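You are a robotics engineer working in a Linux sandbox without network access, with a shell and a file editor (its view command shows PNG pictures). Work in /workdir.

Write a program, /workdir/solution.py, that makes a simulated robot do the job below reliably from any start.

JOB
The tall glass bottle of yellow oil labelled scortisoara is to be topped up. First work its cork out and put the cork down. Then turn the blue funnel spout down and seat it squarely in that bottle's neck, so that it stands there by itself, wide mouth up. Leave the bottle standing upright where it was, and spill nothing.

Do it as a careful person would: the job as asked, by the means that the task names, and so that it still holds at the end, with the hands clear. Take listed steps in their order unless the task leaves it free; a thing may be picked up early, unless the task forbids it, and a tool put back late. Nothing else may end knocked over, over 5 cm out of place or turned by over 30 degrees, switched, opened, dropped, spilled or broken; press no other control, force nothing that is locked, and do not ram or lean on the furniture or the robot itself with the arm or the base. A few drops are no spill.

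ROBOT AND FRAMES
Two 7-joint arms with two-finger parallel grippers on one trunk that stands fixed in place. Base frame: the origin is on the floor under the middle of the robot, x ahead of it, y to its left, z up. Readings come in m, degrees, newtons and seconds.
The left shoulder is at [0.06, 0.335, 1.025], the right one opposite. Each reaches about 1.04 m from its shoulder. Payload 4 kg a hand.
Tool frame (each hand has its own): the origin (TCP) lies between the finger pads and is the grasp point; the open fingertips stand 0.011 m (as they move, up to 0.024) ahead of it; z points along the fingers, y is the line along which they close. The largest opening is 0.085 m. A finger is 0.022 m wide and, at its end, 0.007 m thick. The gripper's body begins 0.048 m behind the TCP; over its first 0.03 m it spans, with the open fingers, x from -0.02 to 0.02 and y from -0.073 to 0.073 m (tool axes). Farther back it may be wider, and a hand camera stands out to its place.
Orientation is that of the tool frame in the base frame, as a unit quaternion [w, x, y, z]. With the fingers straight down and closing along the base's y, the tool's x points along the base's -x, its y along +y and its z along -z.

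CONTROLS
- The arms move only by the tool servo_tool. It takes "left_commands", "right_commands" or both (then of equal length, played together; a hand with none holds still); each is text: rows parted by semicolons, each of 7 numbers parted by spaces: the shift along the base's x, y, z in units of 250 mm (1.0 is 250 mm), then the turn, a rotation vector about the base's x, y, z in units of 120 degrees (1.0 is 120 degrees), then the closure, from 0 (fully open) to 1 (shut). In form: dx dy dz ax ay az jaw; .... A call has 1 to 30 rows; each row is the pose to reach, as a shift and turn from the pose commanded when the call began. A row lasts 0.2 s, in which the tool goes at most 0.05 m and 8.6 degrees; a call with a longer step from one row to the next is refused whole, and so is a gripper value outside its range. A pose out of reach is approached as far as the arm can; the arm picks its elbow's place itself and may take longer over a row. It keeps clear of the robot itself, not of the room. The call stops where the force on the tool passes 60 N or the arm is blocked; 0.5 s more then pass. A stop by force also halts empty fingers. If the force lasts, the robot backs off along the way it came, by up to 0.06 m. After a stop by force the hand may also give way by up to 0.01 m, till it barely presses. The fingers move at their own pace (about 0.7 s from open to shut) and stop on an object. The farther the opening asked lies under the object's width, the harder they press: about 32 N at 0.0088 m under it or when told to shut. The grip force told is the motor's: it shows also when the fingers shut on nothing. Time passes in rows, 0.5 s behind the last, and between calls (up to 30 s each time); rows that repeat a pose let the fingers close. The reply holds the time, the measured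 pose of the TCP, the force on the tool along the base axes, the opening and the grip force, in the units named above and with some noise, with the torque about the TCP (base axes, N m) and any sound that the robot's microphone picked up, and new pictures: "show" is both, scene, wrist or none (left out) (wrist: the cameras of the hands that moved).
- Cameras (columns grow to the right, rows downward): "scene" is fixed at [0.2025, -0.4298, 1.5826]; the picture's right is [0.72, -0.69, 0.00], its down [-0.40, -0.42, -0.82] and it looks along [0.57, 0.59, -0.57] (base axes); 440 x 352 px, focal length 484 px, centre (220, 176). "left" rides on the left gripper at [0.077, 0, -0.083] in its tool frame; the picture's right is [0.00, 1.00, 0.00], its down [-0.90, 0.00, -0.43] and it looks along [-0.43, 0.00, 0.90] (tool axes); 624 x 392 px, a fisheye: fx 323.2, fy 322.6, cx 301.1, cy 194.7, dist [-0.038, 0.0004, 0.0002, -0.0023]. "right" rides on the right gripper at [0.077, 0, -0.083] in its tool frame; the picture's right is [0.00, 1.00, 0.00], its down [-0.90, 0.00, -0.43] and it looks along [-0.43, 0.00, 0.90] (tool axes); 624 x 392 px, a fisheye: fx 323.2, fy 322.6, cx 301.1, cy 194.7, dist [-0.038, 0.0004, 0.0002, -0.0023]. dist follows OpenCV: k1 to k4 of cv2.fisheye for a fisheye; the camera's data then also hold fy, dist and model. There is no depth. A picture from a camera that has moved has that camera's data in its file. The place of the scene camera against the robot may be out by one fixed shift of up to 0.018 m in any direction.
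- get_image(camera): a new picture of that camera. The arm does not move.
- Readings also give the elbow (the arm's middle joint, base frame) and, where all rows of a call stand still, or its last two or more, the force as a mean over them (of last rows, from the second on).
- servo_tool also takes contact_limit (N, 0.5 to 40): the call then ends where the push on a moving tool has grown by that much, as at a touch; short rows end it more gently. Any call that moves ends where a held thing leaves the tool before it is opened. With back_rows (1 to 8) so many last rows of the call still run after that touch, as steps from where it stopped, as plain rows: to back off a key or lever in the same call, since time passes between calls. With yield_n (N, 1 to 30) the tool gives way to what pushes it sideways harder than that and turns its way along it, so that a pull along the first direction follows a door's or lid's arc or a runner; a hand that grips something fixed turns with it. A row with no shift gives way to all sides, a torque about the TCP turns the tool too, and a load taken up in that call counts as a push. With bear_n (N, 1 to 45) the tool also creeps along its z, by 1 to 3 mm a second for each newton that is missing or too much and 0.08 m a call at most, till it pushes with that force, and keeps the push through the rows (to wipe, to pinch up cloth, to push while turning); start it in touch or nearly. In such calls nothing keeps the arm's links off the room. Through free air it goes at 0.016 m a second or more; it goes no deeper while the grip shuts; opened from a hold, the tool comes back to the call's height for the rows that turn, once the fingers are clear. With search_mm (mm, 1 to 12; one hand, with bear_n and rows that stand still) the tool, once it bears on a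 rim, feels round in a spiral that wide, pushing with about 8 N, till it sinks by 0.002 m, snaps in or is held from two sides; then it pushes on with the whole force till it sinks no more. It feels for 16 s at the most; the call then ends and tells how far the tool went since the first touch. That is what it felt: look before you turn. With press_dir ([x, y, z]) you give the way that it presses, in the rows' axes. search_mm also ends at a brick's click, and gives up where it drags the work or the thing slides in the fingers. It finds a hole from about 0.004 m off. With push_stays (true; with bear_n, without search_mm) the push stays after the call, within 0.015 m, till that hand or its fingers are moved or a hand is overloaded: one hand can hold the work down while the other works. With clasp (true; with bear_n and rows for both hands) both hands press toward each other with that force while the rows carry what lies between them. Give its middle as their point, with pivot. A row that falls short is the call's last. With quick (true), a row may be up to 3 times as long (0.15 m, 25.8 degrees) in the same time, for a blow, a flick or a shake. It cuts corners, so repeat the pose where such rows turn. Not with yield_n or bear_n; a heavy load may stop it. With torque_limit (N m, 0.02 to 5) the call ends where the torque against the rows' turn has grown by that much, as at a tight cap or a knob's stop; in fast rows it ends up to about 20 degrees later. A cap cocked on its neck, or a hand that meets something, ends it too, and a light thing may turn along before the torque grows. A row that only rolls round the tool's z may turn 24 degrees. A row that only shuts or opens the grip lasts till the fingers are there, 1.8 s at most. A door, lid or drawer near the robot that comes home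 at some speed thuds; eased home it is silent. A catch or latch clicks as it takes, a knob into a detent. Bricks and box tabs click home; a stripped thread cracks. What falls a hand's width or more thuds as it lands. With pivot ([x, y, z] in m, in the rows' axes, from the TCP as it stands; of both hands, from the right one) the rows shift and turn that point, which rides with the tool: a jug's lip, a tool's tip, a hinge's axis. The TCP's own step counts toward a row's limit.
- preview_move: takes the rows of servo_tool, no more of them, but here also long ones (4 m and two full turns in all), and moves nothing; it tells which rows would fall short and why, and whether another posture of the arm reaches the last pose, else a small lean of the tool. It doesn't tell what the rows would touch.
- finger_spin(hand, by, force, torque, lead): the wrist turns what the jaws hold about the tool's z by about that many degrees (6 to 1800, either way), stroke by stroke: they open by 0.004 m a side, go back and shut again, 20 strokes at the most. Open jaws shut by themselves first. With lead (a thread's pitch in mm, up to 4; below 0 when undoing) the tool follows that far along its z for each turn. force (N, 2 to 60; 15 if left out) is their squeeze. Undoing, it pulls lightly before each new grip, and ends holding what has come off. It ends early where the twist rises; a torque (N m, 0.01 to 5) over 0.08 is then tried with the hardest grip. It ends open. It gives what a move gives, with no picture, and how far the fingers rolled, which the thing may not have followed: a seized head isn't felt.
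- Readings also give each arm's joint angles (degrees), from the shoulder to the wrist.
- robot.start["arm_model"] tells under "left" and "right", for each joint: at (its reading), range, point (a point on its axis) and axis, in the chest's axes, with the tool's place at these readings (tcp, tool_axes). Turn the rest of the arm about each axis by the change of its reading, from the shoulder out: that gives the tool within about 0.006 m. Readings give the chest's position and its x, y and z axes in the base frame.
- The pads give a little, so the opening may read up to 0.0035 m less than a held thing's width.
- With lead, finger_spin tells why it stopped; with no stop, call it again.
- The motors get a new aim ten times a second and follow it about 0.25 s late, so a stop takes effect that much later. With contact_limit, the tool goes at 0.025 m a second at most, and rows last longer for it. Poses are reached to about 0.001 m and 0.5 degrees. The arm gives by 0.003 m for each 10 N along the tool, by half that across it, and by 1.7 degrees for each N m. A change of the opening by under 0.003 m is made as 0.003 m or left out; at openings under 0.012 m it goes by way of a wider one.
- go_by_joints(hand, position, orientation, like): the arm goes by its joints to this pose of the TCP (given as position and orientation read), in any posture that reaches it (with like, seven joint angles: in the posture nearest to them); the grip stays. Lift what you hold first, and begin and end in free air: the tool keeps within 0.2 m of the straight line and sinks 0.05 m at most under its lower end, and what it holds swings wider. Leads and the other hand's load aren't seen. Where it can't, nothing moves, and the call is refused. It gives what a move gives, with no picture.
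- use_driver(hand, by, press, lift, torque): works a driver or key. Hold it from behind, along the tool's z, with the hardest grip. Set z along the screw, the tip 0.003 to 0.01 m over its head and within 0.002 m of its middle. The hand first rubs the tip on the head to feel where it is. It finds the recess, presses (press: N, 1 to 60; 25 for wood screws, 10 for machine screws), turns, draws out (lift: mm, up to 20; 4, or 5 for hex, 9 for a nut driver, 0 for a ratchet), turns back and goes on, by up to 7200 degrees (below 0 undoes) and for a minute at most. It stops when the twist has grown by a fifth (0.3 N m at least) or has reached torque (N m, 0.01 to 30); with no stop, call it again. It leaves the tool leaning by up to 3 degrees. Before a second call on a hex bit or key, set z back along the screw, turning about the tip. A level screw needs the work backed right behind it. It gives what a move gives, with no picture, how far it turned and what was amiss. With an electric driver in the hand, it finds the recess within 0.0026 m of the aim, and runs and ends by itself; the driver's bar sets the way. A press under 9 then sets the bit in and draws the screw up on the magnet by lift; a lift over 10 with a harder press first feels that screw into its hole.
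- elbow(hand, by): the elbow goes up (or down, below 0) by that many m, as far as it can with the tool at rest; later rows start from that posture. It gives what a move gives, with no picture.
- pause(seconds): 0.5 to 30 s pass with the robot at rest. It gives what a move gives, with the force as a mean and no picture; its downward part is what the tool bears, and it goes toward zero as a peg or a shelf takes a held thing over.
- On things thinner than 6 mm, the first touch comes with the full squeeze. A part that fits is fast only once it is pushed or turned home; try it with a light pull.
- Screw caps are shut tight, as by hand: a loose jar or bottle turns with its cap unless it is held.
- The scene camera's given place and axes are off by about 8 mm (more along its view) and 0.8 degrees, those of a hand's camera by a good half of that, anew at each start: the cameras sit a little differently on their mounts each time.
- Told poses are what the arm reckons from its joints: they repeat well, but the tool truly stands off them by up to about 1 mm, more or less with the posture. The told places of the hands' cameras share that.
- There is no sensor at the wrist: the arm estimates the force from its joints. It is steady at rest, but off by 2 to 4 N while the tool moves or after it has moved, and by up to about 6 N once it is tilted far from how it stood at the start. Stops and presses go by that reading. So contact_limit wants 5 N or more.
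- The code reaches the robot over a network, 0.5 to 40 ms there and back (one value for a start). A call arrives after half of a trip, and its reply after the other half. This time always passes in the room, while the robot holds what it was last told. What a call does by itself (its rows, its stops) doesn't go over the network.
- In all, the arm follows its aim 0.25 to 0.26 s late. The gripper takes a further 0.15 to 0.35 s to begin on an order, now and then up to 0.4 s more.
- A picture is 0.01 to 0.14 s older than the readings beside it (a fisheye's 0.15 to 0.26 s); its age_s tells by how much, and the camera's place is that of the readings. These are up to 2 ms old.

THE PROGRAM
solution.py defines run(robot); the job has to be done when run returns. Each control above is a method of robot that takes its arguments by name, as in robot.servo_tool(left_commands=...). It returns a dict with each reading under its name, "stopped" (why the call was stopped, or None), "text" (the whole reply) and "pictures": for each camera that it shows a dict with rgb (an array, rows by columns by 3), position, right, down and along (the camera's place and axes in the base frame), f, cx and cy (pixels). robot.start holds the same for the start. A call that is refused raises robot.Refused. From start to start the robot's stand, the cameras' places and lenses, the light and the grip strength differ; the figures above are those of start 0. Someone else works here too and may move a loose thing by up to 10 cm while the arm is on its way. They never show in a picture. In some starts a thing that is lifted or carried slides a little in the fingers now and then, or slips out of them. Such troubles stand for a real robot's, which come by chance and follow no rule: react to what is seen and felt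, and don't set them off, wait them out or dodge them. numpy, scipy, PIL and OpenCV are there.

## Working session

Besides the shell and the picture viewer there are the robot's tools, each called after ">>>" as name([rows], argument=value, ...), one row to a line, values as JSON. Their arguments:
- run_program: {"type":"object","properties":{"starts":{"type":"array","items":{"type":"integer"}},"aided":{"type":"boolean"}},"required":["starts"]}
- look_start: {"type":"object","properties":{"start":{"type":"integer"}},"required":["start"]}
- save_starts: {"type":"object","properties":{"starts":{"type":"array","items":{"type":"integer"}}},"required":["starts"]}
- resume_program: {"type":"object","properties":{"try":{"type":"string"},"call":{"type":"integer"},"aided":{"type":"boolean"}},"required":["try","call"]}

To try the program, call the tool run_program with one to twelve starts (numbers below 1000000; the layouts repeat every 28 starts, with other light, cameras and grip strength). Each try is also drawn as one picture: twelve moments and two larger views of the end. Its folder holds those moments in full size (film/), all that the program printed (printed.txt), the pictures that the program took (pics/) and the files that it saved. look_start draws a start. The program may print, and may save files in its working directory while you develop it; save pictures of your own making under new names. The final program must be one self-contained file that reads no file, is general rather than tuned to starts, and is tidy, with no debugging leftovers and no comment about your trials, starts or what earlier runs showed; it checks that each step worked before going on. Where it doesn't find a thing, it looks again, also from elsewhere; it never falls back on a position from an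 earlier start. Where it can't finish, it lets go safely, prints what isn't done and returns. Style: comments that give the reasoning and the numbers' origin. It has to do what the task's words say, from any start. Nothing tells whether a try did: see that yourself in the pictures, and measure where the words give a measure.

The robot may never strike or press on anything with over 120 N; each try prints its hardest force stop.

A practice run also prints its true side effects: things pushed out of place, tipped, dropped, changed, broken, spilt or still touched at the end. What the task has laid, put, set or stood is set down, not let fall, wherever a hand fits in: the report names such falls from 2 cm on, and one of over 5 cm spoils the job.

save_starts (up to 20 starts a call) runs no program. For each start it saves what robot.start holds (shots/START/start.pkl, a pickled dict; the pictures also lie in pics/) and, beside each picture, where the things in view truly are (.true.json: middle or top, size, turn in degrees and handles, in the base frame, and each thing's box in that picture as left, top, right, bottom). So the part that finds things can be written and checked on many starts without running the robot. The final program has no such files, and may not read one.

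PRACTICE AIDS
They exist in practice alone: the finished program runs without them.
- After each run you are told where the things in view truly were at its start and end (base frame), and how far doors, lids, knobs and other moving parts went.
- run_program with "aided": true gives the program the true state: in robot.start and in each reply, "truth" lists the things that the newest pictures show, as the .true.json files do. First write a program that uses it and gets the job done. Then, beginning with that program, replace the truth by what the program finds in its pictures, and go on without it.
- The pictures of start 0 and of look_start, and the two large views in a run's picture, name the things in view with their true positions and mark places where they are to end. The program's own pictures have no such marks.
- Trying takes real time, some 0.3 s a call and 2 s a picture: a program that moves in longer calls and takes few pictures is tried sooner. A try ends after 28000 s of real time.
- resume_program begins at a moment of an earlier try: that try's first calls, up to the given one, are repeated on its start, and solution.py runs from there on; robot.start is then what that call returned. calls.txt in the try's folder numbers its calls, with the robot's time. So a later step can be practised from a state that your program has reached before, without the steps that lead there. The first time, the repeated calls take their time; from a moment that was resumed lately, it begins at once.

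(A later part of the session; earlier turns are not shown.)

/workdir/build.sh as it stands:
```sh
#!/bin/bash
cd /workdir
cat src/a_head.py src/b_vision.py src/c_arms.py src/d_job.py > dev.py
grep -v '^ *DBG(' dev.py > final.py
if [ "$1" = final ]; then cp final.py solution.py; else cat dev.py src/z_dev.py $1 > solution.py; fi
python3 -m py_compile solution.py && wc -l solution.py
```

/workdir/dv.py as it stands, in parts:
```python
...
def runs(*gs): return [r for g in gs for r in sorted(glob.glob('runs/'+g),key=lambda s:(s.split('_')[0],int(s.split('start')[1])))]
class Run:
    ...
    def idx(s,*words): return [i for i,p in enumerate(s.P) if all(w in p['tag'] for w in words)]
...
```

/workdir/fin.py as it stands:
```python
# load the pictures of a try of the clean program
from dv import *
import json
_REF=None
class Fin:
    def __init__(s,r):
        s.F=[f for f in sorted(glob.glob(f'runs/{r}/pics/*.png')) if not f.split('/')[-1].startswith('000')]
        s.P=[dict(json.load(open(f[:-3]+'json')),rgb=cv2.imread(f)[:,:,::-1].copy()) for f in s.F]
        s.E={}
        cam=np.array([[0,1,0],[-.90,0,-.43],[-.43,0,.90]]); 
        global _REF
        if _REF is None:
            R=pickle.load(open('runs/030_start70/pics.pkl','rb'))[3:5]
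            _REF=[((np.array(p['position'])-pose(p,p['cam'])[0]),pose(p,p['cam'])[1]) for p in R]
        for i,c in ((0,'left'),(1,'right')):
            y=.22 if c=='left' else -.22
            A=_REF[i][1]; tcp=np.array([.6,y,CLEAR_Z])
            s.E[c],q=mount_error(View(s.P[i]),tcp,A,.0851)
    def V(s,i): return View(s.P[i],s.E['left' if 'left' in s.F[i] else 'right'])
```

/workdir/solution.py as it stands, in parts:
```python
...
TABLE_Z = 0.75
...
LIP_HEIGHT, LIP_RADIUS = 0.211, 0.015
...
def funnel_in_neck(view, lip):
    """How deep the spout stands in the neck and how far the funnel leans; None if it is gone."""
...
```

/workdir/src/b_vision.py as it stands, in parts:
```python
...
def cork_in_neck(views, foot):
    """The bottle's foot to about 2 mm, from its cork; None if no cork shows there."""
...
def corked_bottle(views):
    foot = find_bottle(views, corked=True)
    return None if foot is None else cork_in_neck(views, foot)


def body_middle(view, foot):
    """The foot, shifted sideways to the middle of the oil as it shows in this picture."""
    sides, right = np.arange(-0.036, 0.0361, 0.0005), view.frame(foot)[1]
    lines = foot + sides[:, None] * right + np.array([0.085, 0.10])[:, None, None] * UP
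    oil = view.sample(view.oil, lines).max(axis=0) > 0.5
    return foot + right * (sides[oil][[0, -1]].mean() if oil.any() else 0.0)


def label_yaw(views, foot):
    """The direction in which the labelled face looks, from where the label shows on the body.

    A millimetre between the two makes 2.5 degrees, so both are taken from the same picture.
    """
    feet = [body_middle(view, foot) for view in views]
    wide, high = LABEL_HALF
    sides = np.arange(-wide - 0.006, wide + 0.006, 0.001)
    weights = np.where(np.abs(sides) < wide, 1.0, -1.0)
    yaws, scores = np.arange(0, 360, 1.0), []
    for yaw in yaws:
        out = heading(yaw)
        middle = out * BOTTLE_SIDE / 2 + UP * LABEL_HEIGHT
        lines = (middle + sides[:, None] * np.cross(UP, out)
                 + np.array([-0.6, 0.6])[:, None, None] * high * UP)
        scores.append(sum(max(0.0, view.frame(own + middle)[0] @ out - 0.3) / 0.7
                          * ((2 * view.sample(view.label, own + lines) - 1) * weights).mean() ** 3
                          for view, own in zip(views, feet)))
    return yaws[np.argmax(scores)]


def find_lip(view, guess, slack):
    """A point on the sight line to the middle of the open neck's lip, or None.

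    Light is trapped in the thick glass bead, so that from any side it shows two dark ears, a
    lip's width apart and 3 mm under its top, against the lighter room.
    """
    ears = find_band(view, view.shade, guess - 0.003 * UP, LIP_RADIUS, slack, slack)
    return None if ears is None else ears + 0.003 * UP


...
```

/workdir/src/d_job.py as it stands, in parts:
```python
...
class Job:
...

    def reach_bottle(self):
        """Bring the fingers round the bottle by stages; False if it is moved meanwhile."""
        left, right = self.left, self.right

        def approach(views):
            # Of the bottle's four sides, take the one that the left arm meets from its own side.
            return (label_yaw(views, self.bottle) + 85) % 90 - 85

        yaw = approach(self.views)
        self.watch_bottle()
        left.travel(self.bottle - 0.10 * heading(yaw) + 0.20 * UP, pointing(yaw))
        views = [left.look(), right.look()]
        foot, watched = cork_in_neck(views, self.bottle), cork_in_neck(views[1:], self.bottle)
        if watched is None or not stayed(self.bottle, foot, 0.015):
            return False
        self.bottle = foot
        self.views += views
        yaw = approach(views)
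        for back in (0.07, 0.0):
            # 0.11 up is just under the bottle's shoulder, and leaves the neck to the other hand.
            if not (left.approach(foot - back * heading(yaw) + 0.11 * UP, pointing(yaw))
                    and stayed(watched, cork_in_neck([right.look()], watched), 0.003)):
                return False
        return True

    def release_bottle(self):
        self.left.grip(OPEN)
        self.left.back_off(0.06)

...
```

```bash
cd /workdir && python3 - <<'E'
new=open('src/b_vision.py').read(); old=open('src_good2/b_vision.py').read()
a=new.index('def body_middle'); b=new.index('def find_lip')
a0=old.index('def label_yaw'); b0=old.index('def find_lip')
open('src/b_vision.py','w').write(new[:a]+old[a0:b0]+new[b:])
E
diff src_good2/b_vision.py src/b_vision.py; cat dv.py | head -30
cat > tyaw.py <<'E'
from fin import *
out=[]
def one(vs,ns):
    b=corked_bottle(vs); f=cork_in_neck(ns,b)
    if f is None: print('no near cork'); f=b
    out.append((label_yaw(vs,b),label_yaw(vs,f),label_yaw(ns,f),label_yaw(vs+ns,f),label_yaw(ns[:1],f),label_yaw(ns[1:],f)))
for r in runs('029_*','032_*'):
    R=Fin(r[5:]); j=8 if r.endswith('90') else 4
    one([R.V(2),R.V(3)],[R.V(j),R.V(j+1)])
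for r in runs('01[678]_*'):
    R=Run(r); one([R.V(i) for i in R.idx('search<hold_bottle')[:2]],[R.V(i) for i in R.idx('reach_bottle')[:2]])
A=np.array(out)-218
np.set_printoptions(precision=1,suppress=True)
print(len(A),'cols: far(b), far(f), near, all, nearL, nearR'); print('mean',A.mean(0),'sd',A.std(0),'min',A.min(0),'max',A.max(0)); print(A[23])
E
./build.sh final; cp good2.py solution.py; time python3 tyaw.py
```

```text
260,261c260,262
<         cork.append(seen(view.cork, 0, [(s, CORK_TOP - h) for s in (-0.006, 0.006)
<                                         for h in (0.002, 0.012)]))
---
>         # The cork is grown by 3 pixels, as much as the cameras can be out against each other.
>         cork.append(seen(cv2.dilate(view.cork, np.ones((7, 7))), 0,
>                          [(s, CORK_TOP - h) for s in (-0.006, 0.006) for h in (0.002, 0.012)]))
287c288
<         if matched > 0.025 and abs(right @ (cork.origin - middle)) < 0.003:
---
>         if matched > 0.02 and abs(right @ (cork.origin - middle)) < 0.003:
import glob,pickle,time,sys
exec(open('src/a_head.py').read()+open('src/b_vision.py').read())
from mont import montage
np.set_printoptions(precision=1,suppress=True,linewidth=220,sign=' ',floatmode='fixed')
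def q2R(q): return Rotation.from_quat([q[1],q[2],q[3],q[0]]).as_matrix()
def pose(p,h): r=p['read']; return np.array(r[h+'_position']),q2R(r[h+'_orientation'])
def shot(p): return View(p),*pose(p,p['cam']),p['read'][p['cam']+'_width']
def th(p,name):
    c=[t for t in p['truth'] or [] if t['name']==name]
    return max(c,key=lambda t:t['centre'][1]) if c else None
def runs(*gs): return [r for g in gs for r in sorted(glob.glob('runs/'+g),key=lambda s:(s.split('_')[0],int(s.split('start')[1])))]
class Run:
    def __init__(s,r):
        s.name=r; s.P=pickle.load(open(r+'/pics.pkl','rb')); s.E={}
        for p in s.P:
            if 'get_ready' in p['tag'] and p['cam'] not in s.E: s.E[p['cam']]=mount_error(*shot(p))[0]
    def V(s,i): return View(s.P[i],s.E.get(s.P[i]['cam'],(0,0,0)))
    def idx(s,*words): return [i for i,p in enumerate(s.P) if all(w in p['tag'] for w in words)]
def draw(im,v,body,col=(0,255,0),k=1):
    for part in body.shape:
        px=v.project(body.rings(part))*k+(k-1)/2
        h=cv2.convexHull(np.float32(px)); cv2.polylines(im,[np.int32(h*16)],True,col,1,cv2.LINE_AA,4)
1022 solution.py
60 cols: far(b), far(f), near, all, nearL, nearR
mean [  -3.2   -2.5    1.8    0.5 -218.0    1.8] sd [ 3.9  6.9  3.7  3.8  0.0  3.7] min [ -13.0  -14.0   -5.0   -6.0 -218.0   -5.0] max [   6.0   35.0   16.0   16.0 -218.0   16.0]
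[  -2.0   35.0   16.0   16.0 -218.0   16.0]
real	0m57.495s
user	1m16.135s
sys	0m1.404s
```

```bash
cd /workdir && cat >> tyaw.py <<'E'
M=(A[:,0]+A[:,2])/2; print('avg',M.mean(),M.std(),M.min(),M.max()); print(np.sort(M))
M=(A[:,0]+2*A[:,2])/3; print('avg 1:2',M.mean(),M.std(),M.min(),M.max())
print(np.sort(A[:,2]))
E
python3 tyaw.py; ls runs | tr '\n' ' ' | fold -w 220 | tail -22
```

```text
60 cols: far(b), far(f), near, all, nearL, nearR
mean [  -3.2   -2.5    1.8    0.5 -218.0    1.8] sd [ 3.9  6.9  3.7  3.8  0.0  3.7] min [ -13.0  -14.0   -5.0   -6.0 -218.0   -5.0] max [   6.0   35.0   16.0   16.0 -218.0   16.0]
[  -2.0   35.0   16.0   16.0 -218.0   16.0]
avg -0.7 3.0865298745786776 -7.5 7.0
[-7.5 -7.0 -6.0 -5.5 -5.0 -5.0 -4.5 -4.5 -4.0 -4.0 -4.0 -3.5 -3.5 -3.0 -3.0 -2.5 -2.5 -2.5 -2.5 -2.5 -2.0 -1.5 -1.5 -1.5 -1.5 -1.5 -1.0 -1.0 -0.5 -0.5  0.0  0.0  0.0  0.0  0.0  0.0  0.0  0.5  0.5  0.5  1.0  1.0  1.0
  1.0  1.0  1.0  1.0  1.5  1.5  1.5  1.5  2.5  3.0  3.0  3.5  4.0  4.5  5.0  6.0  7.0]
avg 1:2 0.13888888888888892 3.13066769985471 -6.333333333333333 10.0
[-5.0 -4.0 -4.0 -3.0 -3.0 -2.0 -2.0 -2.0 -2.0 -1.0 -1.0 -1.0 -1.0  0.0  0.0  0.0  0.0  0.0  0.0  0.0  0.0  0.0  0.0  0.0  1.0  1.0  1.0  1.0  1.0  1.0  1.0  1.0  1.0  1.0  1.0  2.0  2.0  2.0  3.0  3.0  3.0  3.0  3.0
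  3.0  4.0  4.0  4.0  4.0  5.0  5.0  5.0  5.0  6.0  6.0  6.0  8.0  8.0  8.0 11.0 16.0]
003_start17 004_start1 005_start1 006_start1 007_start1 008_start1 009_start1 010_start1 011_start0 011_start10 011_start11 011_start12 011_start2 011_start3 011_start4 011_start5 011_start6 011_start7 011_start8 011_sta
rt9 012_start11 012_start3 013_start13 013_start14 013_start15 013_start16 013_start17 013_start18 013_start19 013_start3 014_start13 015_start20 015_start21 015_start22 015_start23 015_start24 015_start25 015_start26 01
5_start27 015_start28 015_start29 015_start30 015_start31 016_start22 016_start32 016_start33 016_start34 016_start35 016_start36 016_start37 016_start38 016_start39 016_start40 016_start41 016_start42 017_start34 017_st
art43 017_start44 017_start45 017_start46 017_start47 017_start48 017_start49 017_start50 017_start51 017_start52 017_start53 018_start54 018_start55 018_start56 018_start57 018_start58 018_start59 018_start60 018_start6
1 018_start62 018_start63 018_start64 018_start65 019_start37 020_start37 021_start37 022_start37 023_start23 023_start34 023_start37 024_start11 025_start11 026_start11 027_start34 027_start5 028_start34 028_start5 029_
start66 029_start67 029_start68 029_start69 029_start70 029_start71 029_start72 029_start73 029_start74 029_start75 029_start76 029_start77 030_start70 031_start11 031_start34 031_start70 031_start78 032_start79 032_star
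t80 032_start81 032_start82 032_start83 032_start84 032_start85 032_start86 032_start87 032_start88 032_start89 032_start90 
```

```bash
cd /workdir && ls runs/032_start90 runs/032_start90/film; for r in runs/029_* runs/032_*; do echo -n "$r $(wc -l < $r/calls.txt) $(tail -1 $r/calls.txt | cut -c1-40); "; done; echo; cat moved.py | head -30
```

```text
runs/032_start90:
calls.txt
film
film.png
pics
printed.txt
solution.py

runs/032_start90/film:
00_0s.png
01_19s.png
02_37s.png
03_51s.png
04_67s.png
05_79s.png
06_97s.png
07_110s.png
08_131s.png
09_151s.png
10_179s.png
11_192s.png
runs/029_start66 108 108 152.7 s servo_tool; runs/029_start67 95 95 130.5 s servo_tool; runs/029_start68 95 95 134.3 s servo_tool; runs/029_start69 108 108 148.2 s servo_tool; runs/029_start70 95 95 129.6 s servo_tool; runs/029_start71 90 90 130.1 s servo_tool; runs/029_start72 108 108 151.1 s servo_tool; runs/029_start73 95 95 133.1 s servo_tool; runs/029_start74 95 95 127.4 s servo_tool; runs/029_start75 108 108 151.5 s servo_tool; runs/029_start76 90 90 130.9 s servo_tool; runs/029_start77 95 95 133.4 s servo_tool; runs/032_start79 95 95 139.8 s servo_tool; runs/032_start80 95 95 136.5 s servo_tool; runs/032_start81 95 95 141.6 s servo_tool; runs/032_start82 108 108 158.2 s servo_tool; runs/032_start83 90 90 140.3 s servo_tool; runs/032_start84 103 103 156.7 s servo_tool; runs/032_start85 95 95 138.0 s servo_tool; runs/032_start86 108 108 162.2 s servo_tool; runs/032_start87 95 95 139.2 s servo_tool; runs/032_start88 95 95 138.3 s servo_tool; runs/032_start89 90 90 134.4 s servo_tool; runs/032_start90 143 143 192.0 s servo_tool; 
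import sys,re,ast,numpy as np
for run in sys.argv[1:]:
    prev={}
    for e in open(run+'/log.txt').read().split('## ')[1:]:
        m=re.search(r'TRUTH (.*)',e)
        if not m: continue
        for t in ast.literal_eval(m.group(1)):
            if t[0] in prev and t[0]!='cork' and abs(t[1][2]-prev[t[0]][1][2])<.002 and t[4]==0 and np.linalg.norm(np.subtract(t[1],prev[t[0]][1]))>.008: print(run,e.split('\n')[0],prev[t[0]][1],prev[t[0]][3],'->',t[0],t[1],t[3])
            prev[t[0]]=t
```

```bash
cd /workdir && python3 - <<'E'
p='src/d_job.py'; s=open(p).read()
print(s[s.index('    def reach_bottle'):s.index('    def release_bottle')])
E
```

```text
    def reach_bottle(self):
        """Bring the fingers round the bottle by stages; False if it is moved meanwhile."""
        left, right = self.left, self.right

        def approach(views):
            # Of the bottle's four sides, take the one that the left arm meets from its own side.
            return (label_yaw(views, self.bottle) + 85) % 90 - 85

        yaw = approach(self.views)
        self.watch_bottle()
        left.travel(self.bottle - 0.10 * heading(yaw) + 0.20 * UP, pointing(yaw))
        views = [left.look(), right.look()]
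        foot, watched = cork_in_neck(views, self.bottle), cork_in_neck(views[1:], self.bottle)
        if watched is None or not stayed(self.bottle, foot, 0.015):
            return False
        self.bottle = foot
        self.views += views
        yaw = approach(views)
        for back in (0.07, 0.0):
            # 0.11 up is just under the bottle's shoulder, and leaves the neck to the other hand.
            if not (left.approach(foot - back * heading(yaw) + 0.11 * UP, pointing(yaw))
                    and stayed(watched, cork_in_neck([right.look()], watched), 0.003)):
                return False
        return True
```

```bash
cd /workdir && python3 - <<'E'
p='src/d_job.py'; s=open(p).read()
old='''        left, right = self.left, self.right

        def approach(views):
            # Of the bottle's four sides, take the one that the left arm meets from its own side.
            return (label_yaw(views, self.bottle) + 85) % 90 - 85

        yaw = approach(self.views)
'''
new='''        left, right = self.left, self.right
        # Of the bottle's four sides, take the one that the left arm meets from its own side.
        yaw = (label_yaw(self.views, self.bottle) + 85) % 90 - 85
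'''
assert old in s; s=s.replace(old,new)
old='''        yaw = approach(views)
'''
new='''        # From afar and from close by the label gives that side to some 4 degrees: take the mean.
        yaw += ((label_yaw(views, foot) - yaw + 45) % 90 - 45) / 2
'''
assert old in s; s=s.replace(old,new)
open(p,'w').write(s)
E
./build.sh final; awk 'length>100' solution.py; diff good2.py solution.py; python3 -m pyflakes solution.py 2>&1 | head
```

```text
1019 solution.py
342,343c342,344
<         cork.append(seen(view.cork, 0, [(s, CORK_TOP - h) for s in (-0.006, 0.006)
<                                         for h in (0.002, 0.012)]))
---
>         # The cork is grown by 3 pixels, as much as the cameras can be out against each other.
>         cork.append(seen(cv2.dilate(view.cork, np.ones((7, 7))), 0,
>                          [(s, CORK_TOP - h) for s in (-0.006, 0.006) for h in (0.002, 0.012)]))
369c370
<         if matched > 0.025 and abs(right @ (cork.origin - middle)) < 0.003:
---
>         if matched > 0.02 and abs(right @ (cork.origin - middle)) < 0.003:
733,738c734,735
< 
<         def approach(views):
<             # Of the bottle's four sides, take the one that the left arm meets from its own side.
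<             return (label_yaw(views, self.bottle) + 85) % 90 - 85
< 
<         yaw = approach(self.views)
---
>         # Of the bottle's four sides, take the one that the left arm meets from its own side.
>         yaw = (label_yaw(self.views, self.bottle) + 85) % 90 - 85
747c744,745
<         yaw = approach(views)
---
>         # From afar and from close by the label gives that side to some 4 degrees: take the mean.
>         yaw += ((label_yaw(views, foot) - yaw + 45) % 90 - 45) / 2
python3.13: No module named pyflakes
```

>>> run_program(starts=[91,92,93,1204,5531,20417,77003,130998,402211,655362,818181,999983])

```text
start 91: the program ran to its end; ended at 138 s after 95 calls; force stops 0; side effects: none; picture: runs/033_start91/film.png
truly, at the start (base frame, m): oil bottle middle [0.889, -0.038, 0.855], turned -52.0 degrees; funnel middle [0.88, 0.14, 0.812], turned -90.0 degrees
truly, at the end (base frame, m): oil bottle middle [0.891, -0.038, 0.855], turned -55.0 degrees; funnel middle [0.897, -0.03, 0.976], turned 50.0 degrees; cork middle [0.883, -0.176, 0.964], turned -16.0 degrees; cork middle [0.884, -0.253, 0.963], turned -1.0 degrees; cork middle [0.889, -0.331, 0.965], turned -36.0 degrees; cork middle [0.97, -0.216, 0.968], turned -15.0 degrees; oil bottle middle [0.883, -0.176, 0.856], turned -16.0 degrees; cork middle [0.95, -0.336, 0.966], turned -35.0 degrees; oil bottle middle [0.884, -0.253, 0.855], turned -1.0 degrees; cork middle [0.78, -0.088, 0.764], turned -59.0 degrees; oil bottle middle [0.889, -0.331, 0.856], turned -36.0 degrees; oil bottle middle [0.97, -0.216, 0.858], turned -15.0 degrees; oil bottle middle [0.95, -0.336, 0.857], turned -35.0 degrees; pliers handle middle [1.071, -0.327, 0.762], turned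 to -0.0 degrees (shut 0.0, open 7.0); note spike middle [1.009, -0.448, 0.865], turned -28.0 degrees; pliers middle [1.11, -0.325, 0.761], turned 60.0 degrees
truly, parts that move: pliers handle turns from 0 (shut) to 7 (open) degrees: -0 at the start, -0 to -0 on the way, -0 at the end; tare button slides from 0 (shut) to 1 (open) mm: -0 at the start, -0 to -0 on the way, -0 at the end; scale power button slides from 0 (shut) to 1 (open) mm: -0 at the start, -0 to -0 on the way, -0 at the end

start 92: the program ran to its end; ended at 159 s after 103 calls; force stops 0; side effects: none; picture: runs/033_start92/film.png
truly, at the start (base frame, m): oil bottle middle [0.889, 0.012, 0.855], turned -52.0 degrees; funnel middle [0.88, 0.19, 0.812], turned -90.0 degrees
truly, at the end (base frame, m): oil bottle middle [0.889, 0.011, 0.855], turned -51.0 degrees; funnel middle [0.894, 0.019, 0.976], turned 54.0 degrees; cork middle [0.883, -0.126, 0.964], turned -16.0 degrees; cork middle [0.884, -0.203, 0.963], turned -1.0 degrees; cork middle [0.889, -0.281, 0.965], turned -36.0 degrees; cork middle [0.97, -0.166, 0.968], turned -15.0 degrees; cork middle [0.95, -0.286, 0.966], turned -35.0 degrees; oil bottle middle [0.883, -0.126, 0.856], turned -16.0 degrees; oil bottle middle [0.884, -0.203, 0.855], turned -1.0 degrees; cork middle [0.784, -0.039, 0.764], turned -52.0 degrees; oil bottle middle [0.889, -0.281, 0.856], turned -36.0 degrees; oil bottle middle [0.97, -0.166, 0.858], turned -15.0 degrees; oil bottle middle [0.95, -0.286, 0.857], turned -35.0 degrees; pliers handle middle [1.071, -0.277, 0.762], turned to -0.0 degrees (shut 0.0, open 7.0); pliers middle [1.11, -0.275, 0.761], turned 60.0 degrees
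truly, parts that move: tare button slides from 0 (shut) to 1 (open) mm: -0 at the start, -0 to -0 on the way, -0 at the end; pliers handle turns from 0 (shut) to 7 (open) degrees: -0 at the start, -0 to -0 on the way, -0 at the end; scale power button slides from 0 (shut) to 1 (open) mm: -0 at the start, -0 to -0 on the way, -0 at the end

start 93: the program ran to its end; ended at 138 s after 90 calls; force stops 0; side effects: none; picture: runs/033_start93/film.png
truly, at the start (base frame, m): oil bottle middle [0.889, -0.038, 0.855], turned -52.0 degrees; funnel middle [0.88, 0.14, 0.812], turned -90.0 degrees
truly, at the end (base frame, m): oil bottle middle [0.889, -0.039, 0.855], turned -50.0 degrees; funnel middle [0.895, -0.031, 0.976], turned 55.0 degrees; cork middle [0.883, -0.176, 0.964], turned -16.0 degrees; cork middle [0.884, -0.253, 0.963], turned -1.0 degrees; cork middle [0.889, -0.331, 0.965], turned -36.0 degrees; cork middle [0.97, -0.216, 0.968], turned -15.0 degrees; cork middle [0.95, -0.336, 0.966], turned -35.0 degrees; oil bottle middle [0.883, -0.176, 0.856], turned -16.0 degrees; oil bottle middle [0.884, -0.253, 0.855], turned -1.0 degrees; cork middle [0.784, -0.089, 0.764], turned -52.0 degrees; oil bottle middle [0.889, -0.331, 0.856], turned -36.0 degrees; oil bottle middle [0.97, -0.216, 0.858], turned -15.0 degrees; oil bottle middle [0.95, -0.336, 0.857], turned -35.0 degrees; pliers handle middle [1.071, -0.327, 0.762], turned to -0.0 degrees (shut 0.0, open 7.0); pliers middle [1.11, -0.325, 0.761], turned 60.0 degrees
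truly, parts that move: pliers handle turns from 0 (shut) to 7 (open) degrees: -0 at the start, -0 to -0 on the way, -0 at the end; tare button slides from 0 (shut) to 1 (open) mm: -0 at the start, -0 to -0 on the way, -0 at the end; scale power button slides from 0 (shut) to 1 (open) mm: -0 at the start, -0 to -0 on the way, -0 at the end

start 1204: the program ran to its end; ended at 143 s after 95 calls; force stops 0; side effects: none; picture: runs/033_start1204/film.png
truly, at the start (base frame, m): oil bottle middle [0.889, -0.088, 0.855], turned -52.0 degrees; funnel middle [0.88, 0.09, 0.812], turned -90.0 degrees
truly, at the end (base frame, m): oil bottle middle [0.889, -0.089, 0.855], turned -54.0 degrees; funnel middle [0.894, -0.081, 0.976], turned 51.0 degrees; cork middle [0.883, -0.226, 0.964], turned -16.0 degrees; cork middle [0.884, -0.303, 0.963], turned -1.0 degrees; cork middle [0.889, -0.381, 0.965], turned -36.0 degrees; cork middle [0.97, -0.266, 0.968], turned -15.0 degrees; cork middle [0.95, -0.386, 0.966], turned -35.0 degrees; oil bottle middle [0.883, -0.226, 0.856], turned -16.0 degrees; oil bottle middle [0.884, -0.303, 0.855], turned -1.0 degrees; cork middle [0.785, -0.138, 0.764], turned -53.0 degrees; oil bottle middle [0.889, -0.381, 0.856], turned -36.0 degrees; oil bottle middle [0.97, -0.266, 0.858], turned -15.0 degrees; oil bottle middle [0.95, -0.386, 0.857], turned -35.0 degrees; pliers handle middle [1.071, -0.377, 0.762], turned to -0.0 degrees (shut 0.0, open 7.0); pliers middle [1.11, -0.375, 0.761], turned 60.0 degrees
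truly, parts that move: pliers handle turns from 0 (shut) to 7 (open) degrees: -0 at the start, -0 to -0 on the way, -0 at the end; tare button slides from 0 (shut) to 1 (open) mm: -0 at the start, -0 to -0 on the way, -0 at the end; scale power button slides from 0 (shut) to 1 (open) mm: -0 at the start, -0 to -0 on the way, -0 at the end

start 5531: the program ran to its end; ended at 159 s after 108 calls; force stops 0; side effects: none; picture: runs/033_start5531/film.png
truly, at the start (base frame, m): oil bottle middle [0.889, -0.038, 0.855], turned -52.0 degrees; funnel middle [0.88, 0.14, 0.812], turned -90.0 degrees
truly, at the end (base frame, m): oil bottle middle [0.89, -0.038, 0.855], turned -53.0 degrees; funnel middle [0.895, -0.031, 0.976], turned 52.0 degrees; cork middle [0.883, -0.176, 0.964], turned -16.0 degrees; cork middle [0.884, -0.253, 0.963], turned -1.0 degrees; cork middle [0.889, -0.331, 0.965], turned -36.0 degrees; cork middle [0.97, -0.216, 0.968], turned -15.0 degrees; oil bottle middle [0.883, -0.176, 0.856], turned -16.0 degrees; cork middle [0.95, -0.336, 0.966], turned -35.0 degrees; oil bottle middle [0.884, -0.253, 0.855], turned -1.0 degrees; cork middle [0.783, -0.084, 0.764], turned -53.0 degrees; oil bottle middle [0.889, -0.331, 0.856], turned -36.0 degrees; oil bottle middle [0.97, -0.216, 0.858], turned -15.0 degrees; oil bottle middle [0.95, -0.336, 0.857], turned -35.0 degrees; pliers handle middle [1.071, -0.327, 0.762], turned to -0.0 degrees (shut 0.0, open 7.0); note spike middle [1.009, -0.448, 0.865], turned -28.0 degrees; pliers middle [1.11, -0.325, 0.761], turned 60.0 degrees
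truly, parts that move: pliers handle turns from 0 (shut) to 7 (open) degrees: -0 at the start, -0 to -0 on the way, -0 at the end; tare button slides from 0 (shut) to 1 (open) mm: -0 at the start, -0 to -0 on the way, -0 at the end; scale power button slides from 0 (shut) to 1 (open) mm: -0 at the start, -0 to -0 on the way, -0 at the end

start 20417: the program ran to its end; ended at 143 s after 95 calls; force stops 0; side effects: none; picture: runs/033_start20417/film.png
truly, at the start (base frame, m): oil bottle middle [0.889, 0.012, 0.855], turned -52.0 degrees; funnel middle [0.88, 0.19, 0.812], turned -90.0 degrees
truly, at the end (base frame, m): oil bottle middle [0.889, 0.011, 0.855], turned -52.0 degrees; funnel middle [0.895, 0.019, 0.976], turned 53.0 degrees; cork middle [0.883, -0.126, 0.964], turned -16.0 degrees; cork middle [0.884, -0.203, 0.963], turned -1.0 degrees; cork middle [0.889, -0.281, 0.965], turned -36.0 degrees; cork middle [0.97, -0.166, 0.968], turned -15.0 degrees; oil bottle middle [0.883, -0.126, 0.856], turned -16.0 degrees; cork middle [0.95, -0.286, 0.966], turned -35.0 degrees; oil bottle middle [0.884, -0.203, 0.855], turned -1.0 degrees; cork middle [0.783, -0.038, 0.764], turned -54.0 degrees; oil bottle middle [0.889, -0.281, 0.856], turned -36.0 degrees; oil bottle middle [0.97, -0.166, 0.858], turned -15.0 degrees; oil bottle middle [0.95, -0.286, 0.857], turned -35.0 degrees; pliers handle middle [1.071, -0.277, 0.762], turned to -0.0 degrees (shut 0.0, open 7.0); pliers middle [1.11, -0.275, 0.761], turned 60.0 degrees
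truly, parts that move: tare button slides from 0 (shut) to 1 (open) mm: -0 at the start, -0 to -0 on the way, -0 at the end; pliers handle turns from 0 (shut) to 7 (open) degrees: -0 at the start, -0 to -0 on the way, -0 at the end; scale power button slides from 0 (shut) to 1 (open) mm: -0 at the start, -0 to -0 on the way, -0 at the end

start 77003: the program ran to its end; ended at 135 s after 90 calls; force stops 0; side effects: none; picture: runs/033_start77003/film.png
truly, at the start (base frame, m): oil bottle middle [0.889, -0.088, 0.855], turned -52.0 degrees; funnel middle [0.88, 0.09, 0.812], turned -90.0 degrees
truly, at the end (base frame, m): oil bottle middle [0.886, -0.092, 0.855], turned -55.0 degrees; funnel middle [0.892, -0.084, 0.976], turned 51.0 degrees; cork middle [0.883, -0.226, 0.964], turned -16.0 degrees; cork middle [0.884, -0.303, 0.963], turned -1.0 degrees; cork middle [0.889, -0.381, 0.965], turned -36.0 degrees; cork middle [0.97, -0.266, 0.968], turned -15.0 degrees; cork middle [0.95, -0.386, 0.966], turned -35.0 degrees; oil bottle middle [0.883, -0.226, 0.856], turned -16.0 degrees; oil bottle middle [0.884, -0.303, 0.855], turned -1.0 degrees; cork middle [0.785, -0.144, 0.764], turned -55.0 degrees; oil bottle middle [0.889, -0.381, 0.856], turned -36.0 degrees; oil bottle middle [0.97, -0.266, 0.858], turned -15.0 degrees; oil bottle middle [0.95, -0.386, 0.857], turned -35.0 degrees; pliers handle middle [1.071, -0.377, 0.762], turned to -0.0 degrees (shut 0.0, open 7.0); note spike middle [1.009, -0.498, 0.865], turned -28.0 degrees; pliers middle [1.11, -0.375, 0.761], turned 60.0 degrees
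truly, parts that move: pliers handle turns from 0 (shut) to 7 (open) degrees: -0 at the start, -0 to -0 on the way, -0 at the end; tare button slides from 0 (shut) to 1 (open) mm: -0 at the start, -0 to -0 on the way, -0 at the end; scale power button slides from 0 (shut) to 1 (open) mm: -0 at the start, -0 to -0 on the way, -0 at the end

start 130998: the program ran to its end; ended at 137 s after 90 calls; force stops 0; side effects: none; picture: runs/033_start130998/film.png
truly, at the start (base frame, m): oil bottle middle [0.889, 0.012, 0.855], turned -52.0 degrees; funnel middle [0.88, 0.19, 0.812], turned -90.0 degrees
truly, at the end (base frame, m): oil bottle middle [0.888, 0.01, 0.855], turned -56.0 degrees; funnel middle [0.895, 0.018, 0.976], turned 49.0 degrees; cork middle [0.883, -0.126, 0.964], turned -16.0 degrees; cork middle [0.884, -0.203, 0.963], turned -1.0 degrees; cork middle [0.889, -0.281, 0.965], turned -36.0 degrees; cork middle [0.97, -0.166, 0.968], turned -15.0 degrees; cork middle [0.95, -0.286, 0.966], turned -35.0 degrees; oil bottle middle [0.883, -0.126, 0.856], turned -16.0 degrees; oil bottle middle [0.884, -0.203, 0.855], turned -1.0 degrees; cork middle [0.784, -0.038, 0.764], turned -57.0 degrees; oil bottle middle [0.889, -0.281, 0.856], turned -36.0 degrees; oil bottle middle [0.97, -0.166, 0.858], turned -15.0 degrees; oil bottle middle [0.95, -0.286, 0.857], turned -35.0 degrees; pliers handle middle [1.071, -0.277, 0.762], turned to -0.0 degrees (shut 0.0, open 7.0); pliers middle [1.11, -0.275, 0.761], turned 60.0 degrees
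truly, parts that move: tare button slides from 0 (shut) to 1 (open) mm: -0 at the start, -0 to -0 on the way, -0 at the end; pliers handle turns from 0 (shut) to 7 (open) degrees: -0 at the start, -0 to -0 on the way, -0 at the end; scale power button slides from 0 (shut) to 1 (open) mm: -0 at the start, -0 to -0 on the way, -0 at the end

start 402211: the program ran to its end; ended at 141 s after 95 calls; force stops 0; side effects: none; picture: runs/033_start402211/film.png
truly, at the start (base frame, m): oil bottle middle [0.889, -0.038, 0.855], turned -52.0 degrees; funnel middle [0.88, 0.14, 0.812], turned -90.0 degrees
truly, at the end (base frame, m): oil bottle middle [0.89, -0.038, 0.855], turned -54.0 degrees; funnel middle [0.896, -0.03, 0.976], turned 52.0 degrees; cork middle [0.883, -0.176, 0.964], turned -16.0 degrees; cork middle [0.884, -0.253, 0.963], turned -1.0 degrees; cork middle [0.889, -0.331, 0.965], turned -36.0 degrees; cork middle [0.97, -0.216, 0.968], turned -15.0 degrees; oil bottle middle [0.883, -0.176, 0.856], turned -16.0 degrees; cork middle [0.95, -0.336, 0.966], turned -35.0 degrees; oil bottle middle [0.884, -0.253, 0.855], turned -1.0 degrees; cork middle [0.785, -0.084, 0.764], turned -54.0 degrees; oil bottle middle [0.889, -0.331, 0.856], turned -36.0 degrees; oil bottle middle [0.97, -0.216, 0.858], turned -15.0 degrees; oil bottle middle [0.95, -0.336, 0.857], turned -35.0 degrees; pliers handle middle [1.071, -0.327, 0.762], turned to -0.0 degrees (shut 0.0, open 7.0); pliers middle [1.11, -0.325, 0.761], turned 60.0 degrees
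truly, parts that move: pliers handle turns from 0 (shut) to 7 (open) degrees: -0 at the start, -0 to -0 on the way, -0 at the end; tare button slides from 0 (shut) to 1 (open) mm: -0 at the start, -0 to -0 on the way, -0 at the end; scale power button slides from 0 (shut) to 1 (open) mm: -0 at the start, -0 to -0 on the way, -0 at the end

start 655362: the program ran to its end; ended at 142 s after 95 calls; force stops 0; side effects: none; picture: runs/033_start655362/film.png
truly, at the start (base frame, m): oil bottle middle [0.889, 0.012, 0.855], turned -52.0 degrees; funnel middle [0.88, 0.19, 0.812], turned -90.0 degrees
truly, at the end (base frame, m): oil bottle middle [0.889, 0.011, 0.855], turned -54.0 degrees; funnel middle [0.895, 0.019, 0.976], turned 51.0 degrees; cork middle [0.883, -0.126, 0.964], turned -16.0 degrees; cork middle [0.884, -0.203, 0.963], turned -1.0 degrees; cork middle [0.889, -0.281, 0.965], turned -36.0 degrees; cork middle [0.97, -0.166, 0.968], turned -15.0 degrees; oil bottle middle [0.883, -0.126, 0.856], turned -16.0 degrees; cork middle [0.95, -0.286, 0.966], turned -35.0 degrees; oil bottle middle [0.884, -0.203, 0.855], turned -1.0 degrees; cork middle [0.784, -0.039, 0.764], turned -54.0 degrees; oil bottle middle [0.889, -0.281, 0.856], turned -36.0 degrees; oil bottle middle [0.97, -0.166, 0.858], turned -15.0 degrees; oil bottle middle [0.95, -0.286, 0.857], turned -35.0 degrees; pliers handle middle [1.071, -0.277, 0.762], turned to -0.0 degrees (shut 0.0, open 7.0); pliers middle [1.11, -0.275, 0.761], turned 60.0 degrees
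truly, parts that move: tare button slides from 0 (shut) to 1 (open) mm: -0 at the start, -0 to -0 on the way, -0 at the end; pliers handle turns from 0 (shut) to 7 (open) degrees: -0 at the start, -0 to -0 on the way, -0 at the end; scale power button slides from 0 (shut) to 1 (open) mm: -0 at the start, -0 to -0 on the way, -0 at the end

start 818181: the program ran to its end; ended at 158 s after 103 calls; force stops 0; side effects: none; picture: runs/033_start818181/film.png
truly, at the start (base frame, m): oil bottle middle [0.889, -0.038, 0.855], turned -52.0 degrees; funnel middle [0.88, 0.14, 0.812], turned -90.0 degrees
truly, at the end (base frame, m): oil bottle middle [0.889, -0.038, 0.855], turned -51.0 degrees; funnel middle [0.894, -0.03, 0.976], turned 54.0 degrees; cork middle [0.883, -0.176, 0.964], turned -16.0 degrees; cork middle [0.884, -0.253, 0.963], turned -1.0 degrees; cork middle [0.889, -0.331, 0.965], turned -36.0 degrees; cork middle [0.97, -0.216, 0.968], turned -15.0 degrees; oil bottle middle [0.883, -0.176, 0.856], turned -16.0 degrees; cork middle [0.95, -0.336, 0.966], turned -35.0 degrees; oil bottle middle [0.884, -0.253, 0.855], turned -1.0 degrees; cork middle [0.785, -0.09, 0.764], turned -52.0 degrees; oil bottle middle [0.889, -0.331, 0.856], turned -36.0 degrees; oil bottle middle [0.97, -0.216, 0.858], turned -15.0 degrees; oil bottle middle [0.95, -0.336, 0.857], turned -35.0 degrees; pliers handle middle [1.071, -0.327, 0.762], turned to -0.0 degrees (shut 0.0, open 7.0); pliers middle [1.11, -0.325, 0.761], turned 60.0 degrees
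truly, parts that move: pliers handle turns from 0 (shut) to 7 (open) degrees: -0 at the start, -0 to -0 on the way, -0 at the end; tare button slides from 0 (shut) to 1 (open) mm: -0 at the start, -0 to -0 on the way, -0 at the end; scale power button slides from 0 (shut) to 1 (open) mm: -0 at the start, -0 to -0 on the way, -0 at the end

start 999983: the program ran to its end; ended at 160 s after 103 calls; force stops 0; side effects: none; picture: runs/033_start999983/film.png
truly, at the start (base frame, m): oil bottle middle [0.889, -0.038, 0.855], turned -52.0 degrees; funnel middle [0.88, 0.14, 0.812], turned -90.0 degrees
truly, at the end (base frame, m): oil bottle middle [0.89, -0.039, 0.855], turned -49.0 degrees; funnel middle [0.895, -0.031, 0.976], turned 56.0 degrees; cork middle [0.883, -0.176, 0.964], turned -16.0 degrees; cork middle [0.884, -0.253, 0.963], turned -1.0 degrees; cork middle [0.889, -0.331, 0.965], turned -36.0 degrees; cork middle [0.97, -0.216, 0.968], turned -15.0 degrees; oil bottle middle [0.883, -0.176, 0.856], turned -16.0 degrees; cork middle [0.95, -0.336, 0.966], turned -35.0 degrees; oil bottle middle [0.884, -0.253, 0.855], turned -1.0 degrees; cork middle [0.784, -0.084, 0.764], turned -49.0 degrees; oil bottle middle [0.889, -0.331, 0.856], turned -36.0 degrees; oil bottle middle [0.97, -0.216, 0.858], turned -15.0 degrees; oil bottle middle [0.95, -0.336, 0.857], turned -35.0 degrees; pliers handle middle [1.071, -0.327, 0.762], turned to -0.0 degrees (shut 0.0, open 7.0); pliers middle [1.11, -0.325, 0.761], turned 60.0 degrees
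truly, parts that move: pliers handle turns from 0 (shut) to 7 (open) degrees: -0 at the start, -0 to -0 on the way, -0 at the end; tare button slides from 0 (shut) to 1 (open) mm: -0 at the start, -0 to -0 on the way, -0 at the end; scale power button slides from 0 (shut) to 1 (open) mm: -0 at the start, -0 to -0 on the way, -0 at the end
```

```bash
cd /workdir && cp solution.py good3.py && rm -rf src_good3 && cp -r src src_good3 && wc -c runs/033_*/printed.txt | tail -13
```

```text
0 runs/033_start1204/printed.txt
0 runs/033_start130998/printed.txt
0 runs/033_start20417/printed.txt
0 runs/033_start402211/printed.txt
0 runs/033_start5531/printed.txt
0 runs/033_start655362/printed.txt
0 runs/033_start77003/printed.txt
0 runs/033_start818181/printed.txt
0 runs/033_start91/printed.txt
0 runs/033_start92/printed.txt
0 runs/033_start93/printed.txt
0 runs/033_start999983/printed.txt
0 total
```

View /workdir/runs/033_start77003/film.png

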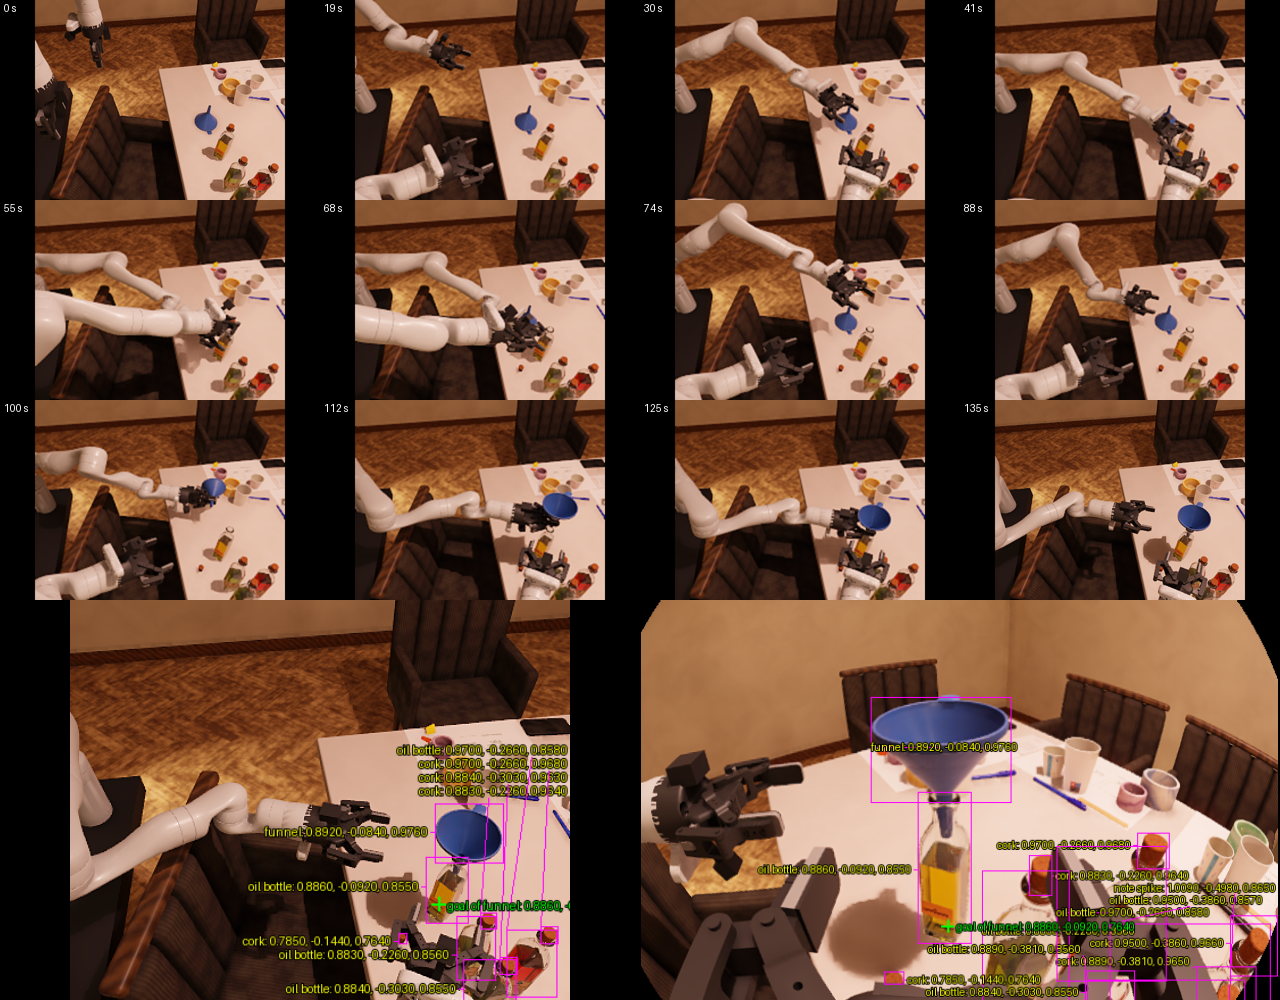

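```bash
cd /workdir && cmp solution.py runs/033_start91/solution.py && echo "solution = tested"; grep -n -i -E 'DBG|open\(|pickle|truth|start [0-9]|trial|earlier run' solution.py; for s in 93 92 5531 818181 999983; do echo "== $s"; tail -n +62 runs/033_start$s/calls.txt | awk '{printf "%s ", substr($4,1,3)}'; echo; ls runs/033_start$s/pics/*.png | sed 's/.*\///' | tail -7 | tr '\n' ' '; echo; done
cat > chk.py <<'E'
from fin import *
for s,b in ((92,(0.889,0.011)),(5531,(0.890,-0.038)),(818181,(0.889,-0.038)),(999983,(0.890,-0.039)),(93,(0.889,-0.039))):
    R=Fin(f'033_start{s}'); lip=np.array([*b,TABLE_Z+LIP_HEIGHT])
    print(s,[(R.F[i].split('/')[-1], None if (r:=funnel_in_neck(R.V(i),lip)) is None else (round(r[0]*1000,1),round(r[1],1))) for i in (-2,-1)])
E
python3 chk.py
```

```text
solution = tested
== 93
ser ser ser ser ser pau get ser ser ser pau get pau get ser ser ser ser ser ser ser ser ser pau get ser ser ser ser 
063_right.png 068_left.png 072_left.png 085_right.png 091_left.png 093_right.png 106_right.png 
== 92
ser ser ser ser ser pau get ser ser ser pau get pau get ser ser ser ser ser ser ser ser ser pau get ser ser ser ser ser ser ser ser ser ser ser pau get ser ser ser ser 
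069_left.png 073_left.png 086_right.png 092_left.png 094_right.png 107_right.png 123_right.png 
== 5531
ser ser ser ser ser pau get ser ser ser pau get pau get ser pau get pau get ser ser ser ser ser ser ser ser ser pau get ser ser ser ser ser ser ser ser ser ser ser pau get ser ser ser ser 
084_right.png 090_left.png 092_right.png 095_left.png 097_right.png 110_right.png 126_right.png 
== 818181
ser ser ser ser ser pau get ser ser ser pau get pau get ser ser ser ser ser ser ser ser ser pau get ser ser ser ser ser ser ser ser ser ser ser pau get ser ser ser ser 
068_left.png 072_left.png 085_right.png 091_left.png 093_right.png 106_right.png 122_right.png 
== 999983
ser ser ser ser ser pau get ser ser ser pau get pau get ser ser ser ser ser ser ser ser ser pau get ser ser ser ser ser ser ser ser ser ser ser pau get ser ser ser ser 
069_left.png 073_left.png 086_right.png 092_left.png 094_right.png 107_right.png 123_right.png 
92 [('107_right.png', (np.float64(40.6), np.float64(1.6))), ('123_right.png', (np.float64(45.6), np.float64(0.7)))]
5531 [('110_right.png', (np.float64(39.0), np.float64(0.4))), ('126_right.png', (np.float64(45.4), np.float64(0.4)))]
818181 [('106_right.png', (np.float64(37.9), np.float64(1.8))), ('122_right.png', (np.float64(45.8), np.float64(2.1)))]
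999983 [('107_right.png', (np.float64(40.9), np.float64(1.5))), ('123_right.png', (np.float64(45.7), np.float64(2.1)))]
93 [('093_right.png', None), ('106_right.png', (np.float64(47.4), np.float64(1.5)))]
```

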